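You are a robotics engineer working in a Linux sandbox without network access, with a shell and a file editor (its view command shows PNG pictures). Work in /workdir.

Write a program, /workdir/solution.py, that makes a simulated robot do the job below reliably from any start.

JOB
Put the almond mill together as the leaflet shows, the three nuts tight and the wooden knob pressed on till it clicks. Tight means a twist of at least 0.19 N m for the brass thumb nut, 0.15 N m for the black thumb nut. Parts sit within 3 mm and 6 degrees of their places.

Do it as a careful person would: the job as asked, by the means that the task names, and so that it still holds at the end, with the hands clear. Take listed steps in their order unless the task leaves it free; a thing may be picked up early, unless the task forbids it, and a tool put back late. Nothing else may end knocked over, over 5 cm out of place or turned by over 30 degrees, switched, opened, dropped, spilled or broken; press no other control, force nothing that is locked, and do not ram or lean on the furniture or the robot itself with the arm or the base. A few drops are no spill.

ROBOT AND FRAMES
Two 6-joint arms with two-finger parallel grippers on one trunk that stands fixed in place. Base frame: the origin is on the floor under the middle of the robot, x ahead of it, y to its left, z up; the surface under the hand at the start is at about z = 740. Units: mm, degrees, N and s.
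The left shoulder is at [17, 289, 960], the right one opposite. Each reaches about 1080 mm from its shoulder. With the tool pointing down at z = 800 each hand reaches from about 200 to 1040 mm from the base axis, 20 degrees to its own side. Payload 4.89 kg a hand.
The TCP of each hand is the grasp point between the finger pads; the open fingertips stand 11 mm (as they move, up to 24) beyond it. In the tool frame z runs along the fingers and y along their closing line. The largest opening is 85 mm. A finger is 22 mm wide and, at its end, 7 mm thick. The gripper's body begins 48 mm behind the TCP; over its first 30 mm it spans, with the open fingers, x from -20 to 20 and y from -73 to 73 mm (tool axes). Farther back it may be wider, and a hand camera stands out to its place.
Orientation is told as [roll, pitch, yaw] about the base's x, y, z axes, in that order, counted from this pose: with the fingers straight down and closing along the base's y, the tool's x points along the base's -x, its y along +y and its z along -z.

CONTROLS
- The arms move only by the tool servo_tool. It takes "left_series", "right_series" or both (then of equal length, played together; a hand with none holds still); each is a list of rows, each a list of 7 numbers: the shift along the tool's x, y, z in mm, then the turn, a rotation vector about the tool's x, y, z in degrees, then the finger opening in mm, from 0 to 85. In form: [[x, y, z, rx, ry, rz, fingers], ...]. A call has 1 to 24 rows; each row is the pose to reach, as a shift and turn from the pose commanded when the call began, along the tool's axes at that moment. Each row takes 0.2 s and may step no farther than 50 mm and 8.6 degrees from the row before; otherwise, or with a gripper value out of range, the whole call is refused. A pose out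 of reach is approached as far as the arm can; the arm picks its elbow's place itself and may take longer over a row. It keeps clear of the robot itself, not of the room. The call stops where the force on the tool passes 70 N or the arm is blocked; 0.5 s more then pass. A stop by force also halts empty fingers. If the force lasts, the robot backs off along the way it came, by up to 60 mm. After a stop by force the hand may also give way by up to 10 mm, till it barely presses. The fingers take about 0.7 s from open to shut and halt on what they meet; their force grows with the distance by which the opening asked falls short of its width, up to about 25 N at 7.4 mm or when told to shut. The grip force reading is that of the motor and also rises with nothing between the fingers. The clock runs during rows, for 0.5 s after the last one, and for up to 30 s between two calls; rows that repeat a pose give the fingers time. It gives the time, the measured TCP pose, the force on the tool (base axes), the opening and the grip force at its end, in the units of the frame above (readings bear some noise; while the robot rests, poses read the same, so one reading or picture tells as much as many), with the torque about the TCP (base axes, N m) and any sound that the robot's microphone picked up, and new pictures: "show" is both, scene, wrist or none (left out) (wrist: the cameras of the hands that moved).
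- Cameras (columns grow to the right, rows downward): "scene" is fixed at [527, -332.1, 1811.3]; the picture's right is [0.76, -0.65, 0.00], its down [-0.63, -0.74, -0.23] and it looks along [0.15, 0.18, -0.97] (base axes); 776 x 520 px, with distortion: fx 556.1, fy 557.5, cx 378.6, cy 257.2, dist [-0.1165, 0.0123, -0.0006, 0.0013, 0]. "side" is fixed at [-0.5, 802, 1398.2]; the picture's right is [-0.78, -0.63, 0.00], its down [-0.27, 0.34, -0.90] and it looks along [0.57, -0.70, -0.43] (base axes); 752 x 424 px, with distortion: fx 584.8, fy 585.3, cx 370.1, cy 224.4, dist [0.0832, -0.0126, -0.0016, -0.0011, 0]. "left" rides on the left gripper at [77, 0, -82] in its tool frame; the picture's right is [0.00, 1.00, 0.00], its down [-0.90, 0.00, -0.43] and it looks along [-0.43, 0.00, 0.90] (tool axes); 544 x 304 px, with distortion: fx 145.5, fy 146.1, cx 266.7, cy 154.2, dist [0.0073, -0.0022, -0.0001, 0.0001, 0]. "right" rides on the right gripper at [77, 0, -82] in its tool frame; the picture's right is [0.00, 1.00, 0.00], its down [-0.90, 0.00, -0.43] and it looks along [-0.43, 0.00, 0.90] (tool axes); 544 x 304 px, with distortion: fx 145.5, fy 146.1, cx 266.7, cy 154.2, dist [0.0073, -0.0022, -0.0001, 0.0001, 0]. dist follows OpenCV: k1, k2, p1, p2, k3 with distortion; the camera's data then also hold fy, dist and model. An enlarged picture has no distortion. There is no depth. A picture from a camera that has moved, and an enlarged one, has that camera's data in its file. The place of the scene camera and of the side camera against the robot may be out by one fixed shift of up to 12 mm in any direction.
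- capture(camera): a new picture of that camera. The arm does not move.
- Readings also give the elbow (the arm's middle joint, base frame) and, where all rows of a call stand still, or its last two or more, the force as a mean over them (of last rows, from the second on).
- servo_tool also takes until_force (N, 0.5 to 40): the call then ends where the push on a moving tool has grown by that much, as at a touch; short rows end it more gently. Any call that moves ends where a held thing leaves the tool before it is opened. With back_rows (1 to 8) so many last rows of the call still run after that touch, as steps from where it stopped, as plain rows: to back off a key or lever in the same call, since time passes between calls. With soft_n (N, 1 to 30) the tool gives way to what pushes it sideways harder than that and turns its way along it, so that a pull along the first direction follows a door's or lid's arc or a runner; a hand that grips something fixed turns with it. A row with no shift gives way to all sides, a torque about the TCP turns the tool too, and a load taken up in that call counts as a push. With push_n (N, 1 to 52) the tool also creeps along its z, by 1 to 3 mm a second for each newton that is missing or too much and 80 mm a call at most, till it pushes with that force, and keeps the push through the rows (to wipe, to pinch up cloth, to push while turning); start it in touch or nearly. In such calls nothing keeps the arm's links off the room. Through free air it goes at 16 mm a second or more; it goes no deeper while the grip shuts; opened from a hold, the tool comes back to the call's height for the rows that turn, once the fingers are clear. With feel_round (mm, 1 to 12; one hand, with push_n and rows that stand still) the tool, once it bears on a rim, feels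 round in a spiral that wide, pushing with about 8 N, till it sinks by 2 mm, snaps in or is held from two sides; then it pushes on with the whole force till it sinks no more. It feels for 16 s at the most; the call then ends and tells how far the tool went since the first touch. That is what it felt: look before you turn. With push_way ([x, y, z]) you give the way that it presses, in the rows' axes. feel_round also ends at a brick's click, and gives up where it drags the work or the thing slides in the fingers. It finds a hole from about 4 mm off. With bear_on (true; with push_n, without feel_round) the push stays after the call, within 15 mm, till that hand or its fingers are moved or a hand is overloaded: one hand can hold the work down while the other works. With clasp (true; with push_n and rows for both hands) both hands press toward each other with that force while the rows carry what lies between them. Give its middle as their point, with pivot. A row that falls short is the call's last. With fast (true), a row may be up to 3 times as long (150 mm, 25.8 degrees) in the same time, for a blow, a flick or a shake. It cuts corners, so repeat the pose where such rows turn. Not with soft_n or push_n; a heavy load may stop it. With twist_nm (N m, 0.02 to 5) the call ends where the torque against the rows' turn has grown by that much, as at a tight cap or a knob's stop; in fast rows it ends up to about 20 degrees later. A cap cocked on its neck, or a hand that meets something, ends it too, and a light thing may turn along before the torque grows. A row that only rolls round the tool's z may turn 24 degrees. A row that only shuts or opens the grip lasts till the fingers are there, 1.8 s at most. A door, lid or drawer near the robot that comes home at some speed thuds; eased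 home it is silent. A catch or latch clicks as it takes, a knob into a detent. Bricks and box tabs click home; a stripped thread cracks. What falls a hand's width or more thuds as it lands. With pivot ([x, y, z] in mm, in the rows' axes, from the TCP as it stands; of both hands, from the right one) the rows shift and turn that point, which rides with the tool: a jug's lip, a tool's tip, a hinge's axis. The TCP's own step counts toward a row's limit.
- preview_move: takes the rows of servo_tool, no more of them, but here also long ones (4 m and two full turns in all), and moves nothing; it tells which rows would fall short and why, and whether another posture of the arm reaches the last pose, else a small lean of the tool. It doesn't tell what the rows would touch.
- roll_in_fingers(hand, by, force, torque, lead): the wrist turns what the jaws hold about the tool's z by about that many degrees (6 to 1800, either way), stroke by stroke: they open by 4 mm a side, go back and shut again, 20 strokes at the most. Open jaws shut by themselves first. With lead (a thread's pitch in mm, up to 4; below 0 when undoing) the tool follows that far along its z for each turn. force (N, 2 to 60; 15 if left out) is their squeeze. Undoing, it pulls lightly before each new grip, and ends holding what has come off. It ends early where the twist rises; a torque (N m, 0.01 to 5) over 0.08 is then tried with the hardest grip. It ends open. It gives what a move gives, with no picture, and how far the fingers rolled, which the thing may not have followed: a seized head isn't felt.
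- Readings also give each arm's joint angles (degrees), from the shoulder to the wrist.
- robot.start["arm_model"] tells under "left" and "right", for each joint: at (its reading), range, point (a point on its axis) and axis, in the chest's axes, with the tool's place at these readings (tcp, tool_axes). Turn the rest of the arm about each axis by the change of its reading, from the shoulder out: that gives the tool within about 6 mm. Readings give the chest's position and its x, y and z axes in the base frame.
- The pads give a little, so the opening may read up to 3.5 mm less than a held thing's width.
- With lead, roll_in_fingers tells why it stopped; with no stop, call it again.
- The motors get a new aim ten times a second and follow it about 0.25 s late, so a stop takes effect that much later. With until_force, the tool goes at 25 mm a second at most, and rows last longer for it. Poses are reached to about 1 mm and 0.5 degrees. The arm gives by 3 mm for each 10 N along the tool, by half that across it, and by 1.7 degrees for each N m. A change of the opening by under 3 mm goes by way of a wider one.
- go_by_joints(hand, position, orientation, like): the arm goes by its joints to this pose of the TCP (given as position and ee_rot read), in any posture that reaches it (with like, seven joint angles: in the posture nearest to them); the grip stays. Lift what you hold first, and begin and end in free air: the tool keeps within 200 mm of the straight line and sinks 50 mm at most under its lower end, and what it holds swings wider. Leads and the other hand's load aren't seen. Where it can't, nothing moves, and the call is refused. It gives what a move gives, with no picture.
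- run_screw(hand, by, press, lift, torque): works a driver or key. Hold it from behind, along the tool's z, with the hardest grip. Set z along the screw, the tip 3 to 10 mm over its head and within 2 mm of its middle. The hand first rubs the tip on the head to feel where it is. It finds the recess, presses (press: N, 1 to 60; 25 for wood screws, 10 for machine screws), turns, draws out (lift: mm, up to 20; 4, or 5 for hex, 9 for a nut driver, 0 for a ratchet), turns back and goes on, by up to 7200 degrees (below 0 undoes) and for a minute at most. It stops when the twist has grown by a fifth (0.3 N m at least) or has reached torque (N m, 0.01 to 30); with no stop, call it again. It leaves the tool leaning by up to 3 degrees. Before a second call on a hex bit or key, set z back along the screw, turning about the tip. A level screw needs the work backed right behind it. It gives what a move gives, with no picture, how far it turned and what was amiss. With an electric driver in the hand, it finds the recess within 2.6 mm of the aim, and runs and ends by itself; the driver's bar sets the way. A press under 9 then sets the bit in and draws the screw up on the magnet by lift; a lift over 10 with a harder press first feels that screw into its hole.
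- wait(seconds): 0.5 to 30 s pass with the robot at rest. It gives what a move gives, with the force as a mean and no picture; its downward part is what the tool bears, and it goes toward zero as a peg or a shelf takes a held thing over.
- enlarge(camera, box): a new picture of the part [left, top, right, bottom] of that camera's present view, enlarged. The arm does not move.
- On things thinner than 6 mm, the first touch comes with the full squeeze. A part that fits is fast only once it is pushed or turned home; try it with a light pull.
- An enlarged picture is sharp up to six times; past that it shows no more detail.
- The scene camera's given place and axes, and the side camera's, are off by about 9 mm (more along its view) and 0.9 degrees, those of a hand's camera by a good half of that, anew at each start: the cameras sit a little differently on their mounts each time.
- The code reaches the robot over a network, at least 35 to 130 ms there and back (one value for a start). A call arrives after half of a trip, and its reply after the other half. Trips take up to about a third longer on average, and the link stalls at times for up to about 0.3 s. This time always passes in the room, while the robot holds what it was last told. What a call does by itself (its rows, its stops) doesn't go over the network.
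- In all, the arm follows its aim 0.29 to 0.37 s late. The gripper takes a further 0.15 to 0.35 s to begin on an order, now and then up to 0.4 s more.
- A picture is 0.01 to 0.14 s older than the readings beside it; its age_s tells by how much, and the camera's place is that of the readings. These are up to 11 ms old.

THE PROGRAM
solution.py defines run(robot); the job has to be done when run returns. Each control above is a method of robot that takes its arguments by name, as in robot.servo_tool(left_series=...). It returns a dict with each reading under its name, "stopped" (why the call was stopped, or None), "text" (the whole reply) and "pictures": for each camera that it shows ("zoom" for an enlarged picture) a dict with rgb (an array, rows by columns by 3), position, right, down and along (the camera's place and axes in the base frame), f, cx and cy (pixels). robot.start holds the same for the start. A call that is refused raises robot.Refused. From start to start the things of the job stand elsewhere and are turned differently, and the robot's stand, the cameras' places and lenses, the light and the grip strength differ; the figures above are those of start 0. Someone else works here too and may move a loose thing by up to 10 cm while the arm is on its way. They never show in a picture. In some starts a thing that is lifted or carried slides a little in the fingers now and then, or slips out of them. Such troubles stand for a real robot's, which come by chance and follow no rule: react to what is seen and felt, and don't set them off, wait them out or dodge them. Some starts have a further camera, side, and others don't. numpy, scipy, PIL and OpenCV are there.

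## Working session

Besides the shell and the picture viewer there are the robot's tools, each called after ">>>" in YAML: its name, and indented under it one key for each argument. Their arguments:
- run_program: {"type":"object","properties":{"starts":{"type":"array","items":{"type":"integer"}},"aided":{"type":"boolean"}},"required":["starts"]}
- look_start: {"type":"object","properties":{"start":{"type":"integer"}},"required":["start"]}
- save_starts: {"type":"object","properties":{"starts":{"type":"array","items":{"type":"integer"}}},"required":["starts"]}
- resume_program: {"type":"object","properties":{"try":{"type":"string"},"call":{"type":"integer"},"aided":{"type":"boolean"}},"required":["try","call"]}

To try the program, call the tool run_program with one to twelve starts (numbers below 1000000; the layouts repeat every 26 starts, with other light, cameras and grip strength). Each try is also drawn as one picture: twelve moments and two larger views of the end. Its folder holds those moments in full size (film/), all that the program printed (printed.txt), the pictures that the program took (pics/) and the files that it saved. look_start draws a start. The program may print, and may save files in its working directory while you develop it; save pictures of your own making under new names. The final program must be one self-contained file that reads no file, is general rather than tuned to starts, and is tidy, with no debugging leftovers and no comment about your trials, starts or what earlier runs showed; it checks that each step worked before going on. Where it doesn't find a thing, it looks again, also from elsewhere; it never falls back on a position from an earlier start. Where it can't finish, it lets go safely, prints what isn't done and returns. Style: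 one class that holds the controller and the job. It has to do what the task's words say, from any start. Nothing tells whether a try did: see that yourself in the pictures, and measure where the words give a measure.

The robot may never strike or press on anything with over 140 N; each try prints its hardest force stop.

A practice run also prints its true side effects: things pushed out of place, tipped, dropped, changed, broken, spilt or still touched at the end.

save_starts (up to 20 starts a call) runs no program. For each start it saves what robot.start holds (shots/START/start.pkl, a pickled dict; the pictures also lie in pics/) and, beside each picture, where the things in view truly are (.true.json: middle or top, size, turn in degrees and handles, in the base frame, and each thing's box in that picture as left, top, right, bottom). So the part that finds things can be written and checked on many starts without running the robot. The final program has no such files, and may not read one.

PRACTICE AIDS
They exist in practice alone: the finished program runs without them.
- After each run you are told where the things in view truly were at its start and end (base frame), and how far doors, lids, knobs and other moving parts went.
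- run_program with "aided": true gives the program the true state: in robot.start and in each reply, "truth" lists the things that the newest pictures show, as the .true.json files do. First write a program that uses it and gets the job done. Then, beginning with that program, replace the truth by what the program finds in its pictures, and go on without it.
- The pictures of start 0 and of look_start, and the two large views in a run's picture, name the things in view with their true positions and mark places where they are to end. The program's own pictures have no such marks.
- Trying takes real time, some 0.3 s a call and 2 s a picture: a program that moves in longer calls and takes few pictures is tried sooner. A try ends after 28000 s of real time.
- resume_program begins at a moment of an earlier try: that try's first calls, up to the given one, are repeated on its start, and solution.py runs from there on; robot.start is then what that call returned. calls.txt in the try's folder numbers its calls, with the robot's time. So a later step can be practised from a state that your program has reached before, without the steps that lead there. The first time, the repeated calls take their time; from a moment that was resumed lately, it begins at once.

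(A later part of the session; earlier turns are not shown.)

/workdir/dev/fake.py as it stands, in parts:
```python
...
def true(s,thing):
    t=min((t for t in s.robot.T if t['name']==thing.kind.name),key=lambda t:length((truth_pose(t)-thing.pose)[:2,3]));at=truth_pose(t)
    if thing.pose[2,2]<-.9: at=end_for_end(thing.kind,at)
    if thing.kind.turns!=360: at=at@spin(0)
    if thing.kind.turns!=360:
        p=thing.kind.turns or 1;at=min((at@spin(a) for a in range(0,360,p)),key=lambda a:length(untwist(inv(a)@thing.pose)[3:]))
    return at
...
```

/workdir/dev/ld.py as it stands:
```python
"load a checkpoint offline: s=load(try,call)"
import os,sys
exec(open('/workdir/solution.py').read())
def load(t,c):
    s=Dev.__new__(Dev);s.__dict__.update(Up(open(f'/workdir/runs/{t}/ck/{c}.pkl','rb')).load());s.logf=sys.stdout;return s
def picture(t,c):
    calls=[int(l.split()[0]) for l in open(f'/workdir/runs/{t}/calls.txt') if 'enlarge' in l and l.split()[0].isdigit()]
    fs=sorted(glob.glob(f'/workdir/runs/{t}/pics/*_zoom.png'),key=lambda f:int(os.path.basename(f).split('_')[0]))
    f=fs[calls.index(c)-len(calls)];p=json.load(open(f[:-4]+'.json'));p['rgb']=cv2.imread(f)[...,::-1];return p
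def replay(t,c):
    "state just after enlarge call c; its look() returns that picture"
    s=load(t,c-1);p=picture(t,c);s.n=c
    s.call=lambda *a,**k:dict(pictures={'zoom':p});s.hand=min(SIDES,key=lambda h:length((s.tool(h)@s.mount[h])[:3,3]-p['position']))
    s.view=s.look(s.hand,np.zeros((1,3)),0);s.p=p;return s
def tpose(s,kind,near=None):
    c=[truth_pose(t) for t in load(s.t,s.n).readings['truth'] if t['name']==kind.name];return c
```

>>> run_program:
  starts: [3,7,15,16]
  aided: true

```text
start 3: the program ran to its end; ended at 1015 s after 588 calls; force stops 0; side effects: none; picture: runs/019_start3/film.png
truly, at the start (base frame, mm): mill body middle [707.0, -77.0, 821.0], turned -94.0 degrees; flour drawer middle [579.0, 130.0, 760.0], turned -151.0 degrees; bronze bush middle [737.0, 61.0, 748.0], turned -166.0 degrees; mill spindle middle [802.0, 87.0, 816.0], turned -89.0 degrees; grinding cone middle [815.0, -19.0, 751.0], turned -23.0 degrees; grinding ring middle [568.0, 3.0, 755.0], turned -155.0 degrees; mill hopper middle [796.0, -260.0, 766.0], turned -105.0 degrees; mill bridge middle [716.0, -352.0, 744.0], turned 178.0 degrees; bronze bush middle [874.0, 219.0, 748.0], turned -13.0 degrees; red collar middle [921.0, -387.0, 746.0], turned -113.0 degrees; mill crank middle [487.0, -251.0, 752.0], turned -59.0 degrees; brass thumb nut middle [755.0, -408.0, 747.0], turned -108.0 degrees; brass thumb nut middle [670.0, -219.0, 747.0], turned 129.0 degrees; black thumb nut middle [710.0, -277.0, 749.0], turned -124.0 degrees; wooden knob middle [548.0, -411.0, 759.0], turned 4.0 degrees; parts block middle [801.0, 137.0, 750.0], turned -89.0 degrees
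truly, at the end (base frame, mm): mill body middle [707.0, -77.0, 821.0], turned -94.0 degrees; flour drawer middle [690.0, -75.0, 768.0], turned -94.0 degrees; bronze bush middle [707.0, -76.0, 796.0], turned 159.0 degrees; mill spindle middle [707.0, -77.0, 861.0], turned -134.0 degrees; grinding cone middle [707.0, -76.0, 820.0], turned -44.0 degrees; grinding ring middle [706.0, -77.0, 811.0], turned -159.0 degrees; mill hopper middle [706.0, -77.0, 844.0], turned -33.0 degrees; mill bridge middle [707.0, -77.0, 888.0], turned -94.0 degrees; bronze bush middle [706.0, -78.0, 892.0], turned -29.0 degrees; red collar middle [706.0, -78.0, 907.0], turned -52.0 degrees; mill crank middle [683.0, -109.0, 925.0], turned -127.0 degrees; brass thumb nut middle [711.0, -15.0, 899.0], turned -68.0 degrees; brass thumb nut middle [703.0, -139.0, 899.0], turned 135.0 degrees; black thumb nut middle [706.0, -79.0, 931.0], turned 129.0 degrees; wooden knob middle [660.0, -140.0, 939.0], turned 29.0 degrees
survey ['mill body'] []
Trouble with the second brass nut: the brass thumb nut left the fingers
  at 313 <lambda>/fit_brass_nut/bring/hold_over/travel/play/check_load
survey [] []
The mill is put together.
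calls 588 clock 1015

start 7: the program ran to its end; ended at 1045 s after 676 calls; force stops 0; side effects: none; picture: runs/019_start7/film.png
truly, at the start (base frame, mm): mill body middle [755.0, -120.0, 821.0], turned -90.0 degrees; flour drawer middle [620.0, 32.0, 760.0], turned 147.0 degrees; bronze bush middle [787.0, 28.0, 748.0], turned -12.0 degrees; mill spindle middle [856.0, 55.0, 816.0], turned -87.0 degrees; grinding cone middle [849.0, 261.0, 751.0], turned 175.0 degrees; grinding ring middle [750.0, 108.0, 755.0], turned 128.0 degrees; mill hopper middle [845.0, -304.0, 766.0], turned -36.0 degrees; mill bridge middle [617.0, -240.0, 744.0], turned -88.0 degrees; bronze bush middle [847.0, -125.0, 748.0], turned -32.0 degrees; red collar middle [622.0, -437.0, 746.0], turned -139.0 degrees; mill crank middle [724.0, -517.0, 752.0], turned 4.0 degrees; brass thumb nut middle [680.0, -253.0, 747.0], turned -84.0 degrees; brass thumb nut middle [735.0, -360.0, 747.0], turned -48.0 degrees; black thumb nut middle [736.0, 258.0, 749.0], turned 60.0 degrees; wooden knob middle [544.0, -185.0, 759.0], turned 82.0 degrees
truly, at the end (base frame, mm): mill body middle [755.0, -120.0, 821.0], turned -90.0 degrees; flour drawer middle [736.0, -121.0, 768.0], turned -90.0 degrees; bronze bush middle [755.0, -120.0, 893.0], turned -72.0 degrees; mill spindle middle [755.0, -120.0, 861.0], turned -43.0 degrees; grinding cone middle [755.0, -120.0, 820.0], turned -137.0 degrees; grinding ring middle [755.0, -121.0, 811.0], turned 114.0 degrees; mill hopper middle [755.0, -120.0, 844.0], turned 24.0 degrees; mill bridge middle [756.0, -120.0, 888.0], turned -90.0 degrees; bronze bush middle [755.0, -120.0, 796.0], turned 16.0 degrees; red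 collar middle [755.0, -120.0, 907.0], turned -88.0 degrees; mill crank middle [732.0, -152.0, 925.0], turned -126.0 degrees; brass thumb nut middle [755.0, -182.0, 899.0], turned -75.0 degrees; brass thumb nut middle [755.0, -58.0, 899.0], turned -37.0 degrees; black thumb nut middle [754.0, -121.0, 931.0], turned 19.0 degrees; wooden knob middle [710.0, -183.0, 940.0], turned 60.0 degrees
survey ['mill body'] []
Trouble with the bridge: the mill bridge is not where it was
  at 219 <lambda>/stack/lower_onto/bring/fetch/take/find_loose
survey [] []
  slid brass thumb nut 279 [-1.69 -0.02 -1.42  0.    6.4   0.  ] 0.29 0.51
  slid mill crank 503 [ 0.81 -1.55  0.87 -0.99 -1.83  1.68] 0.4 0.54
The mill is put together.
calls 676 clock 1045

start 15: the program ran to its end; ended at 959 s after 603 calls; force stops 0; side effects: none; picture: runs/019_start15/film.png
truly, at the start (base frame, mm): mill body middle [747.0, -155.0, 821.0], turned -90.0 degrees; flour drawer middle [564.0, -65.0, 760.0], turned -5.0 degrees; bronze bush middle [809.0, 211.0, 748.0], turned -38.0 degrees; mill spindle middle [871.0, 16.0, 816.0], turned -93.0 degrees; grinding cone middle [749.0, 213.0, 751.0], turned 176.0 degrees; grinding ring middle [509.0, -186.0, 755.0], turned -49.0 degrees; mill hopper middle [706.0, -374.0, 766.0], turned -107.0 degrees; mill bridge middle [965.0, -531.0, 744.0], turned 25.0 degrees; bronze bush middle [793.0, 78.0, 748.0], turned -90.0 degrees; red collar middle [769.0, -530.0, 746.0], turned 23.0 degrees; mill crank middle [630.0, -467.0, 752.0], turned 167.0 degrees; brass thumb nut middle [870.0, -272.0, 747.0], turned -124.0 degrees; brass thumb nut middle [582.0, -246.0, 747.0], turned -45.0 degrees; black thumb nut middle [872.0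, -221.0, 749.0], turned -6.0 degrees; wooden knob middle [563.0, -343.0, 759.0], turned 126.0 degrees
truly, at the end (base frame, mm): mill body middle [747.0, -155.0, 821.0], turned -90.0 degrees; flour drawer middle [730.0, -154.0, 768.0], turned -89.0 degrees; bronze bush middle [747.0, -155.0, 892.0], turned -72.0 degrees; mill spindle middle [747.0, -155.0, 861.0], turned -42.0 degrees; grinding cone middle [748.0, -154.0, 820.0], turned -132.0 degrees; grinding ring middle [747.0, -155.0, 811.0], turned -34.0 degrees; mill hopper middle [747.0, -154.0, 844.0], turned -31.0 degrees; mill bridge middle [747.0, -154.0, 888.0], turned 90.0 degrees; bronze bush middle [747.0, -155.0, 796.0], turned -84.0 degrees; red collar middle [747.0, -155.0, 907.0], turned 48.0 degrees; mill crank middle [725.0, -187.0, 925.0], turned -124.0 degrees; brass thumb nut middle [747.0, -217.0, 899.0], turned -141.0 degrees; brass thumb nut middle [747.0, -93.0, 899.0], turned -33.0 degrees; black thumb nut middle [746.0, -156.0, 931.0], turned -45.0 degrees; wooden knob middle [703.0, -218.0, 940.0], turned 135.0 degrees
survey ['mill body'] []
Trouble with the lower bush: the bronze bush is not where it was
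  at 71 <lambda>/stack/lower_onto/bring/fetch/take/find_loose
survey [] []
Trouble with the bridge: the fingers did not get hold of the mill bridge
  at 225 <lambda>/stack/lower_onto/bring/fetch/free_up/set_aside/take/close_on
survey [] []
The mill is put together.
calls 603 clock 959

start 16: the program ran to its end; ended at 165 s after 79 calls; force stops 0; side effects: none; picture: runs/019_start16/film.png
truly, at the start (base frame, mm): mill body middle [778.0, -56.0, 821.0], turned 92.0 degrees; flour drawer middle [654.0, -139.0, 760.0], turned -179.0 degrees; bronze bush middle [784.0, 70.0, 748.0], turned 104.0 degrees; mill spindle middle [745.0, 102.0, 816.0], turned -102.0 degrees; grinding cone middle [637.0, 10.0, 751.0], turned -14.0 degrees; grinding ring middle [546.0, 127.0, 755.0], turned -78.0 degrees; mill hopper middle [679.0, -279.0, 766.0], turned 111.0 degrees; mill bridge middle [523.0, -452.0, 744.0], turned -74.0 degrees; bronze bush middle [780.0, 267.0, 748.0], turned -65.0 degrees; red collar middle [858.0, -278.0, 746.0], turned -116.0 degrees; mill crank middle [482.0, -134.0, 752.0], turned 158.0 degrees; brass thumb nut middle [832.0, -461.0, 747.0], turned 112.0 degrees; brass thumb nut middle [589.0, -464.0, 747.0], turned 167.0 degrees; black thumb nut middle [475.0, -203.0, 749.0], turned 145.0 degrees; wooden knob middle [690.0, -434.0, 759.0], turned -51.0 degrees; parts block middle [755.0, 150.0, 750.0], turned -102.0 degrees
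truly, at the end (base frame, mm): mill body middle [778.0, -57.0, 821.0], turned 91.0 degrees; flour drawer middle [654.0, -139.0, 760.0], turned -179.0 degrees; bronze bush middle [784.0, 70.0, 748.0], turned 104.0 degrees; mill spindle middle [745.0, 102.0, 816.0], turned -102.0 degrees; grinding cone middle [637.0, 10.0, 751.0], turned -14.0 degrees; grinding ring middle [546.0, 127.0, 755.0], turned -78.0 degrees; mill hopper middle [679.0, -279.0, 766.0], turned 111.0 degrees; mill bridge middle [523.0, -452.0, 744.0], turned -74.0 degrees; bronze bush middle [780.0, 267.0, 748.0], turned -65.0 degrees; red collar middle [858.0, -278.0, 746.0], turned -116.0 degrees; mill crank middle [482.0, -134.0, 752.0], turned 158.0 degrees; brass thumb nut middle [832.0, -461.0, 747.0], turned 112.0 degrees; brass thumb nut middle [589.0, -464.0, 747.0], turned 167.0 degrees; black thumb nut middle [475.0, -203.0, 749.0], turned 145.0 degrees; wooden knob middle [690.0, -434.0, 759.0], turned -51.0 degrees; leaflet middle [957.0, -14.0, 873.0], turned -89.0 degrees
survey ['mill body'] []
Trouble with the drawer: the mill body left the fingers
  at 38 fit_drawer/slide_drawer_in/make_room_for/move_mill/fetch/take/line/play/check_load
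survey [] []
Trouble with the drawer: the fingers did not get hold of the mill body
  at 57 fit_drawer/slide_drawer_in/make_room_for/move_mill/fetch/take/close_on
survey [] []
Trouble with the drawer: the mill body left the fingers
  at 79 fit_drawer/slide_drawer_in/make_room_for/move_mill/fetch/take/line/play/check_load
calls 79 clock 165
```

```bash
cd /workdir; cat /tmp/fa.txt | grep -v "^survey\|^calls" | grep -v "^[0-9]*s " | tr '\n' ' ' | cut -c1-900; echo; grep -h "seen\|  crank\|  drawer\|caught\|heard\|torque asked" runs/019_start7/log.txt | cut -c1-250 | sed 's/<lambda>//' | tail -42
```

```text
== 0 The mill is put together. == 1 The mill is put together. == 2 The mill is put together. == 4 The mill is put together. == 5 The mill is put together. == 6 The mill is put together. == 8 The mill is put together. == 9 The mill is put together. == 10 The mill is put together. == 11 The mill is put together. == 12 The mill is put together. == 17 The mill is put together. == 18 The mill is put together. == 19 The mill is put together. 

  caught flour drawer 54 83.3 [0. 0. 0. 0. 0. 0.] 83.1 [-6.9  3.   4.3] T[-82.52  -0.53  -0.91] yaw -1 tilt 0
  drawer [-34.67   0.29   0.02  -0.02  -0.4   -0.19] 0.6729559748427673
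  drawer [ 0.15 -0.59  0.04  0.04  0.11  0.01] 0.7207207207207207
  seen bronze bush [-0.34  0.97 -0.39  0.06  0.37 -0.  ] 0.89 83 T[-1.49  0.07  0.69] yaw 0 tilt 0
  seen mill spindle [0.73 0.33 0.15 0.2  0.04 0.4 ] 0.87 272 T[-0.23  1.15  0.69] yaw 0 tilt 0
  seen grinding cone [ 0.31  0.72 -0.11  0.07  0.03 -0.72] 0.49 112 T[-1.18  1.2   0.49] yaw 1 tilt 0
  caught grinding ring 180 5 [0. 0. 0. 0. 0. 0.] 4.2 [-1.4  2.7  6.1] T[-0.25 -0.83  3.69] yaw 0 tilt 1
  seen grinding ring [-0.21 -0.5  -0.48 -0.13  0.28  0.01] 0.73 152 T[-0.25  0.17  0.69] yaw 0 tilt 0
  seen mill hopper [ 0.5  -0.06 -0.35 -0.11  0.32  0.03] 1.0 180 T[-0.25  0.18  0.69] yaw 0 tilt 0
  seen mill bridge [ 0.98 -0.64 -0.33  0.02  0.08  0.03] 0.95 140 T[0.72 1.09 0.19] yaw 0 tilt 0
323 t504 /fit_brass_nut/tighten roll_in_fingers {'by': 200, 'torque': 0.27, 'lead': 1.0} R [754.7, -182.5, 921.1] [0.1, -0.1, -89.7] F[0.0, 0.6, 0.9] T[0.06, -0.03, -0.01] w38.5 the twist at the wrist rose to the torque asked for fingers roll
  seen brass thumb nut [-0.25 -0.21 -0.13 -0.02 -0.11  0.  ] 0.63 113 T[-0.12  0.01  0.19] yaw 0 tilt 0
  caught brass thumb nut 345 11 [0. 0. 0. 0. 0. 0.] 9.8 [-1.5 -0.4  4.6] T[ 0.6  -0.01  9.19] yaw 0 tilt 0
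391 t624 /fit_brass_nut/tighten roll_in_fingers {'by': 200, 'torque': 0.27, 'lead': 1.0} R [754.8, -59.1, 922.5] [0.1, 0.1, -82.0] F[1.1, 0.0, -0.6] T[0.02, 0.01, 0.0] w38.4 the twist at the wrist rose to the torque asked for fingers rolled: 
  seen brass thumb nut [-0.03  0.14 -0.06  0.18 -0.01 -0.  ] 0.58 113 T[-0.16  0.03  0.19] yaw -0 tilt 0
  caught bronze bush 437 7.3 [0. 0. 0. 0. 0. 0.] 8.5 [0.6 0.8 4.4] T[-1.14 -0.76  8.19] yaw 0 tilt 0
  caught bronze bush 445 7.3 [-0.72  0.54  0.    0.    0.    0.  ] 8.5 [0.1 0.7 5. ] T[-1.14  1.24  8.19] yaw 0 tilt 0
  caught bronze bush 451 7.3 [ 0.72 -0.54  0.    0.    0.    0.  ] 8.5 [-1.   1.5  5.3] T[ 0.86 -1.76  8.19] yaw 0 tilt 1
  seen bronze bush [ 0.6  -0.08  0.24  0.02  0.27 -0.  ] 0.8 61 T[-0.14  0.24  0.19] yaw 0 tilt 0
  caught red collar 482 11.3 [0. 0. 0. 0. 0. 0.] 11.0 [1.7 2.5 5.7] T[-1.09 -0.78 11.19] yaw 0 tilt 0
  seen red collar [ 1.64  0.8   0.01  0.06  0.16 -0.  ] 0.78 109 T[0.91 1.22 0.19] yaw 0 tilt 0
  crank [ 0.6  -0.85  3.48 -0.15 12.21  0.92] 0.83 180 T[ -1.43   0.9  -18.29] yaw -0 tilt 12
  crank [ 0.3  -0.58  2.7   0.15 11.93  0.18] 0.9 158 T[ -1.89   1.5  -17.51] yaw -0 tilt 12
  caught black thumb nut 585 12.2 [0. 0. 0. 0. 0. 0.] 10.9 [-1.8 -1.4  6.6] T[ 0.68  0.46 10.79] yaw 0 tilt 0
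626 t988 fit_black_nut/tighten roll_in_fingers {'by': 200, 'torque': 0.23, 'lead': 1.0} R [755.5, -120.8, 949.2] [-0.1, 0.1, -2.1] F[-0.1, 0.1, -0.4] T[0.04, 0.02, -0.04] w38.7 the twist at the wrist rose to the torque asked for fingers rolled: 32.0 
  seen black thumb nut [-0.53  0.97  0.03 -0.02 -0.03 -0.  ] 0.66 152 T[-1.48  1.02  0.79] yaw 0 tilt 1
  crank [ 0.71 -0.24 -0.26  0.02  1.19  0.09] 0.92 173 T[-0.28  0.15  0.45] yaw -0 tilt 1
  crank [ 0.67 -0.99 -0.27  0.04 -0.36  0.65] 0.93 174 T[ 0.73 -0.77  0.46] yaw -0 tilt 0
  crank [-0.11  0.38 -0.18  0.08  0.69  0.04] 0.93 185 T[-0.78 -0.57  0.36] yaw -0 tilt 0
666 t1034 fit_knob/probe   R [709.7, -182.3, 965.5] [0.3, 0.1, -19.3] F[-0.3, 0.8, 0.6] T[0.12, -0.09, 0.02] w28.5  heard: snap
  crank [ 0.7  -0.55  0.92 -0.    0.41 -1.18] 0.97 115 T[-0.07 -0.84 -0.73] yaw -0 tilt 1
  seen wooden knob [ 0.79 -0.24  0.46  0.22  0.42 -0.01] 0.86 154 T[-0.76 -0.99  0.79] yaw -0 tilt 1
  crank [ 0.44  0.75  0.51  0.41 -0.27 -0.73] 0.99 109 T[-1.16 -0.19 -0.32] yaw 0 tilt 1
```

View /workdir/runs/019_start7/film.png

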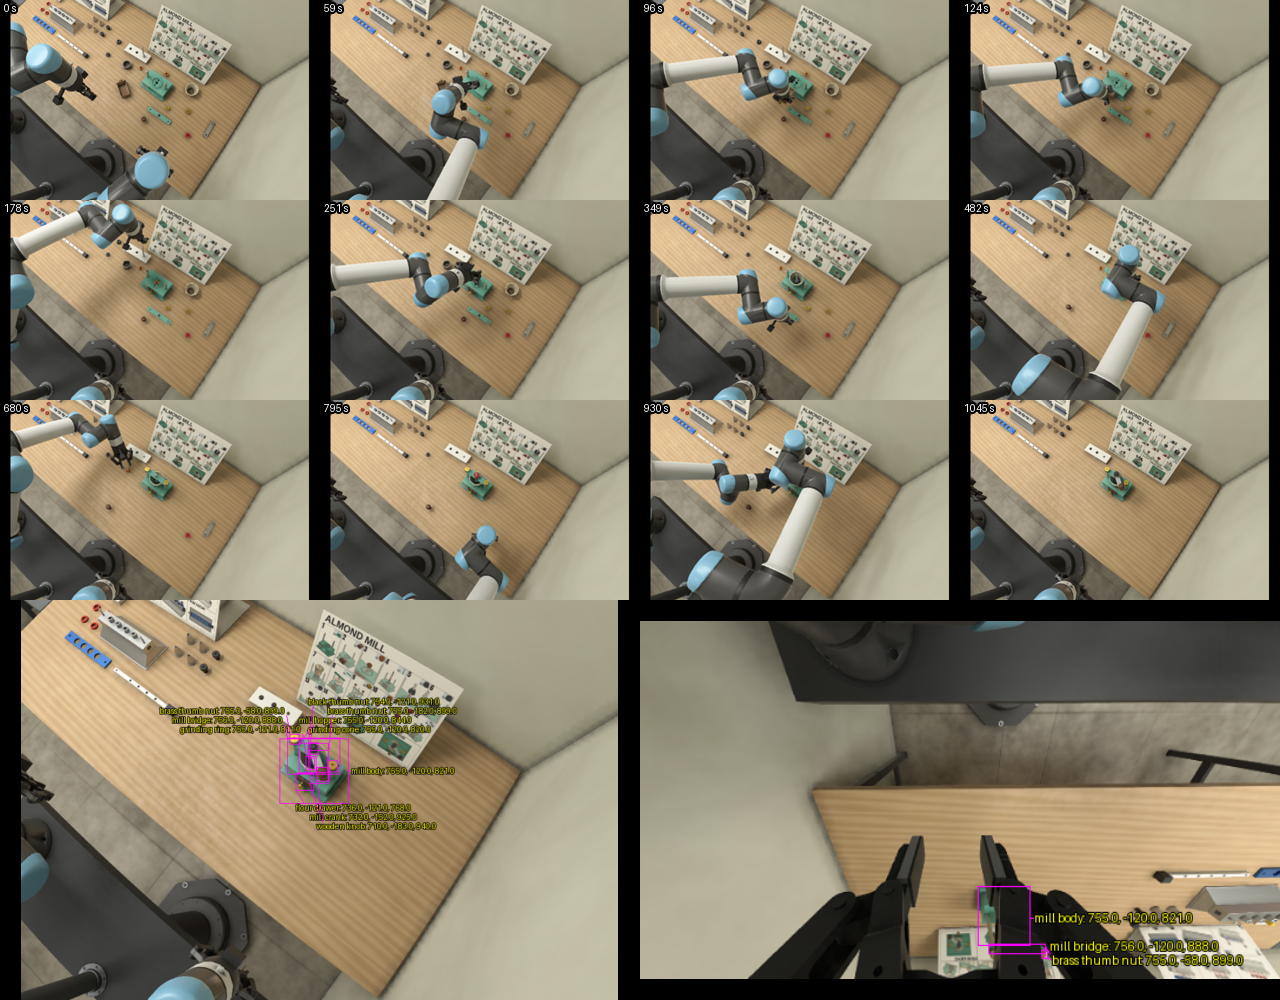

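```bash
cd /workdir/dev; cat > tr.py <<'E'
"tr.py TRY name [name]: truth over time, printed when it changes"
exec(open('/workdir/dev/ld.py').read())
t=sys.argv[1];names=sys.argv[2:];last={}
for c in sorted(int(os.path.basename(f)[:-4]) for f in glob.glob(f'/workdir/runs/{t}/ck/*.pkl')):
    s=load(t,c)
    for n in names:
        v=[(tuple(x['centre']),x['yaw'],x['tilt']) for x in s.readings.get('truth') or [] if n in x['name']]
        if v and v!=last.get(n): print(c,'st',s.stage,n,v);last[n]=v
E
python3 tr.py 019_start7 drawer body | tail -22; grep "shut_drawer" ../runs/019_start7/log.txt | cut -c1-190 | grep -v enlarge | grep -v "  fit"
```

```text
47 st 1 drawer [((648.0, -120.0, 769.0), -91.0, 1)]
48 st 1 drawer [((651.0, -121.0, 769.0), -91.0, 1)]
49 st 1 drawer [((653.0, -119.0, 769.0), -91.0, 1)]
50 st 1 drawer [((651.0, -120.0, 769.0), -90.0, 1)]
51 st 1 drawer [((653.0, -121.0, 769.0), -90.0, 1)]
52 st 1 drawer [((652.0, -121.0, 769.0), -91.0, 1)]
53 st 1 drawer [((655.0, -121.0, 769.0), -91.0, 1)]
54 st 1 drawer [((656.0, -121.0, 768.0), -91.0, 0)]
55 st 1 drawer [((652.0, -121.0, 768.0), -91.0, 0)]
57 st 1 drawer [((651.0, -120.0, 770.0), -90.0, 2)]
58 st 1 drawer [((653.0, -119.0, 769.0), -90.0, 1)]
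59 st 1 drawer [((659.0, -119.0, 769.0), -90.0, 1)]
60 st 1 drawer [((660.0, -119.0, 769.0), -90.0, 1)]
61 st 1 drawer [((701.0, -119.0, 769.0), -90.0, 2)]
62 st 1 drawer [((702.0, -119.0, 769.0), -90.0, 1)]
63 st 1 drawer [((701.0, -119.0, 768.0), -90.0, 0)]
71 st 1 drawer [((702.0, -120.0, 768.0), -90.0, 0)]
73 st 1 drawer [((733.0, -121.0, 768.0), -90.0, 0)]
74 st 1 drawer [((736.0, -121.0, 768.0), -90.0, 0)]
76 st 1 drawer [((737.0, -120.0, 768.0), -90.0, 0)]
290 st 8 drawer [((737.0, -121.0, 768.0), -90.0, 0)]
593 st 13 drawer [((736.0, -121.0, 768.0), -90.0, 0)]
65 t124 fit_drawer/shut_drawer/travel   L [657.3, -120.2, 830.9] [6.7, -9.5, -36.2] F[0.6, 0.2, 0.7] T[-0.02, 0.01, 0.01] w30.0  
66 t125 fit_drawer/shut_drawer/travel   L [646.4, -119.1, 827.6] [0.1, -15.1, -0.3] F[0.7, 0.2, 0.3] T[0.0, -0.04, 0.0] w30.0  
69 t127 fit_drawer/shut_drawer/close_on   L [648.5, -117.8, 804.3] [0.1, -15.1, -0.4] F[0.2, 0.5, -0.8] T[-0.02, 0.0, 0.0] w30.0  
70 t128 fit_drawer/shut_drawer/close_on/touch  {'until_force': 8} L [648.9, -119.8, 780.7] [-0.3, -15.4, -0.3] F[0.1, -0.2, -0.6] T[0.01, 0.0, -0.04] w30.0  
71 t130 fit_drawer/shut_drawer/close_on/set_fingers   L [649.1, -119.8, 780.9] [-0.3, -15.4, 0.2] F[-0.5, 0.1, -0.2] T[-0.01, 0.01, 0.01] w18.0  
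72 t131 fit_drawer/shut_drawer/tare wait {'seconds': 0.5}   
73 t133 fit_drawer/shut_drawer/press_home/advance/touch  {'until_force': 6} L [681.0, -120.9, 780.8] [-0.3, -15.3, 0.3] F[-2.4, 0.9, 2.4] T[0.01, 0.06, 0.03] w18.0  
74 t134 fit_drawer/shut_drawer/press_home/probe   L [683.9, -120.8, 780.8] [-0.2, -15.3, 0.3] F[-4.2, 3.3, 3.4] T[-0.03, 0.06, 0.02] w18.0  
75 t136 fit_drawer/shut_drawer/let_go/set_fingers   L [683.9, -120.7, 780.8] [-0.3, -15.4, 0.3] F[-0.5, -0.4, 0.0] T[0.01, -0.04, -0.01] w23.9  
76 t137 fit_drawer/shut_drawer/let_go   L [685.9, -120.1, 825.8] [-0.3, -15.4, 0.3] F[-0.1, 0.1, 0.0] T[0.03, 0.01, -0.01] w23.9  
```

```bash
cd /workdir/dev; awk '$1>=220 && $1<=226' ../runs/019_start15/log.txt | grep -v "^  " | cut -c1-220; awk '$1>=34 && $1<=39' ../runs/019_start16/log.txt | grep -v "^  "| cut -c1-200;  awk '$1>=54 && $1<=58' ../runs/019_start16/log.txt | grep -v "^  "| cut -c1-200; python3 tr.py 019_start7 bridge | head -3;  python3 tr.py 019_start15 bridge bush | head -12; python3 -c "
import json
d=json.load(open('/workdir/shots/16/pics/000_scene.true.json'))
d=d if isinstance(d,list) else d.get('things',d)
print([t for t in d if 'body' in t['name']])"
```

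```text
220 t351 ower_onto/bring/fetch/free_up/set_aside/take/find_loose/look enlarge    
221 t352 stack/lower_onto/bring/fetch/free_up/set_aside/take/close_on   R [967.5, -531.5, 777.8] [0.1, -14.9, -5.5] F[0.0, 0.2, -0.5] T[-0.01, 0.02, 0.01] w58.2  
222 t354 lower_onto/bring/fetch/free_up/set_aside/take/close_on/touch  {'until_force': 8} R [967.6, -532.1, 767.9] [0.1, -15.0, -5.4] F[0.3, -0.7, -0.2] T[0.02, 0.0, -0.02] w58.2  
223 t356 onto/bring/fetch/free_up/set_aside/take/close_on/set_fingers   R [968.2, -532.3, 772.1] [-0.2, -15.3, -5.2] F[-1.6, -1.2, 9.0] T[-0.06, 0.01, 0.08] w4.7  
224 t358 onto/bring/fetch/free_up/set_aside/take/close_on/set_fingers   R [967.8, -531.7, 773.3] [-0.3, -15.1, -5.3] F[-0.3, -0.4, -0.6] T[0.0, -0.04, 0.01] w57.9  
225 t359 stack/lower_onto/bring/fetch/free_up/set_aside/take/close_on   R [967.6, -530.9, 796.7] [0.2, -15.1, -5.4] F[0.8, 0.1, 1.1] T[-0.04, 0.0, 0.0] w57.9  
226 t360 withdraw/back_out/touch  {'until_force': 10} R [973.4, -527.5, 806.5] [0.2, -15.1, -5.4] F[0.6, -1.4, -0.5] T[0.02, 0.03, 0.02] w57.9  
34 t72 drawer_in/make_room_for/move_mill/fetch/take/find_loose/look enlarge    
35 t73 /slide_drawer_in/make_room_for/move_mill/fetch/take/close_on   R [775.8, -56.2, 927.1] [0.0, 0.0, 122.0] F[-0.3, 0.2, -0.2] T[-0.01, -0.01, 0.0] w76.0  
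36 t78 _drawer_in/make_room_for/move_mill/fetch/take/close_on/touch  {'until_force': 8} R [776.2, -56.6, 816.4] [-0.1, -0.1, 122.0] F[-0.2, 0.2, 0.4] T[0.01, 0.01, 0.01] w76.0  
37 t81 r_in/make_room_for/move_mill/fetch/take/close_on/set_fingers   R [778.0, -55.5, 817.2] [-0.3, 0.2, 122.1] F[4.1, 4.3, 1.6] T[-0.1, 0.29, 0.32] w63.4  
38 t82 it_drawer/slide_drawer_in/make_room_for/move_mill/fetch/take   R [778.6, -57.1, 838.6] [-0.1, 0.1, 121.6] F[-0.7, -0.5, 0.1] T[0.05, 0.04, -0.02] w16.2 stopped in row 3 (right hand): the held t
39 t83 withdraw/back_out/set_fingers   R [778.5, -56.8, 838.5] [-0.1, 0.1, 121.6] F[0.9, -0.2, 0.7] T[-0.03, 0.01, 0.02] w24.6  
54 t117 _drawer_in/make_room_for/move_mill/fetch/take/close_on/touch  {'until_force': 8} L [775.7, -51.6, 837.4] [-0.1, 0.0, -54.9] F[-1.2, 0.5, 0.3] T[-0.03, -0.02, 0.01] w76.3  
55 t119 r_in/make_room_for/move_mill/fetch/take/close_on/set_fingers   L [775.6, -51.7, 837.3] [-0.1, 0.0, -54.9] F[-0.1, 0.1, 1.5] T[-0.03, 0.04, -0.01] w0.0  
56 t121 r_in/make_room_for/move_mill/fetch/take/close_on/set_fingers   L [775.7, -51.7, 837.3] [-0.1, 0.0, -54.9] F[-0.2, 0.9, 0.3] T[0.0, 0.01, 0.0] w76.1  
57 t122 /slide_drawer_in/make_room_for/move_mill/fetch/take/close_on   L [773.4, -52.4, 972.3] [-0.1, -0.1, -54.9] F[0.6, 0.1, 0.0] T[-0.01, -0.02, 0.01] w76.1  
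58 t123 withdraw/back_out/touch  {'until_force': 10} L [778.7, -59.2, 971.1] [-0.1, 0.0, -54.9] F[0.1, -1.0, 0.2] T[0.03, -0.03, 0.01] w76.1  
0 st 0 bridge [((617.0, -240.0, 744.0), -88.0, 0)]
216 st 7 bridge [((601.0, -203.0, 744.0), -88.0, 0)]
217 st 7 bridge [((597.0, -196.0, 744.0), -88.0, 0)]
0 st 0 bridge [((965.0, -531.0, 744.0), 25.0, 0)]
0 st 0 bush [((809.0, 211.0, 748.0), -38.0, 0), ((793.0, 78.0, 748.0), -90.0, 0)]
70 st 2 bush [((809.0, 211.0, 748.0), -38.0, 0), ((753.0, 107.0, 748.0), -88.0, 0)]
71 st 2 bush [((809.0, 211.0, 748.0), -38.0, 0), ((738.0, 119.0, 748.0), -88.0, 0)]
86 st 2 bush [((809.0, 211.0, 748.0), -38.0, 0), ((737.0, 119.0, 749.0), -89.0, 0)]
87 st 2 bush [((809.0, 211.0, 748.0), -38.0, 0), ((737.0, 119.0, 783.0), -89.0, 0)]
89 st 2 bush [((809.0, 211.0, 748.0), -38.0, 0), ((746.0, -156.0, 828.0), -88.0, 1)]
93 st 2 bush [((809.0, 211.0, 748.0), -38.0, 0), ((747.0, -154.0, 811.0), -88.0, 1)]
94 st 2 bush [((809.0, 211.0, 748.0), -38.0, 0), ((747.0, -155.0, 811.0), -88.0, 1)]
95 st 2 bush [((809.0, 211.0, 748.0), -38.0, 0), ((746.0, -155.0, 806.0), -88.0, 1)]
96 st 2 bush [((809.0, 211.0, 748.0), -38.0, 0), ((746.0, -156.0, 808.0), -88.0, 1)]
97 st 2 bush [((809.0, 211.0, 748.0), -38.0, 0), ((747.0, -155.0, 806.0), -88.0, 1)]
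[{'name': 'mill body', 'centre': [778.0, -56.0, 821.0], 'size': [170.0, 120.0, 163.0], 'yaw': 92.0, 'tilt': 0, 'foot_top_z': [740.0, 903.0], 'box': [277, 217, 370, 287]}]
```

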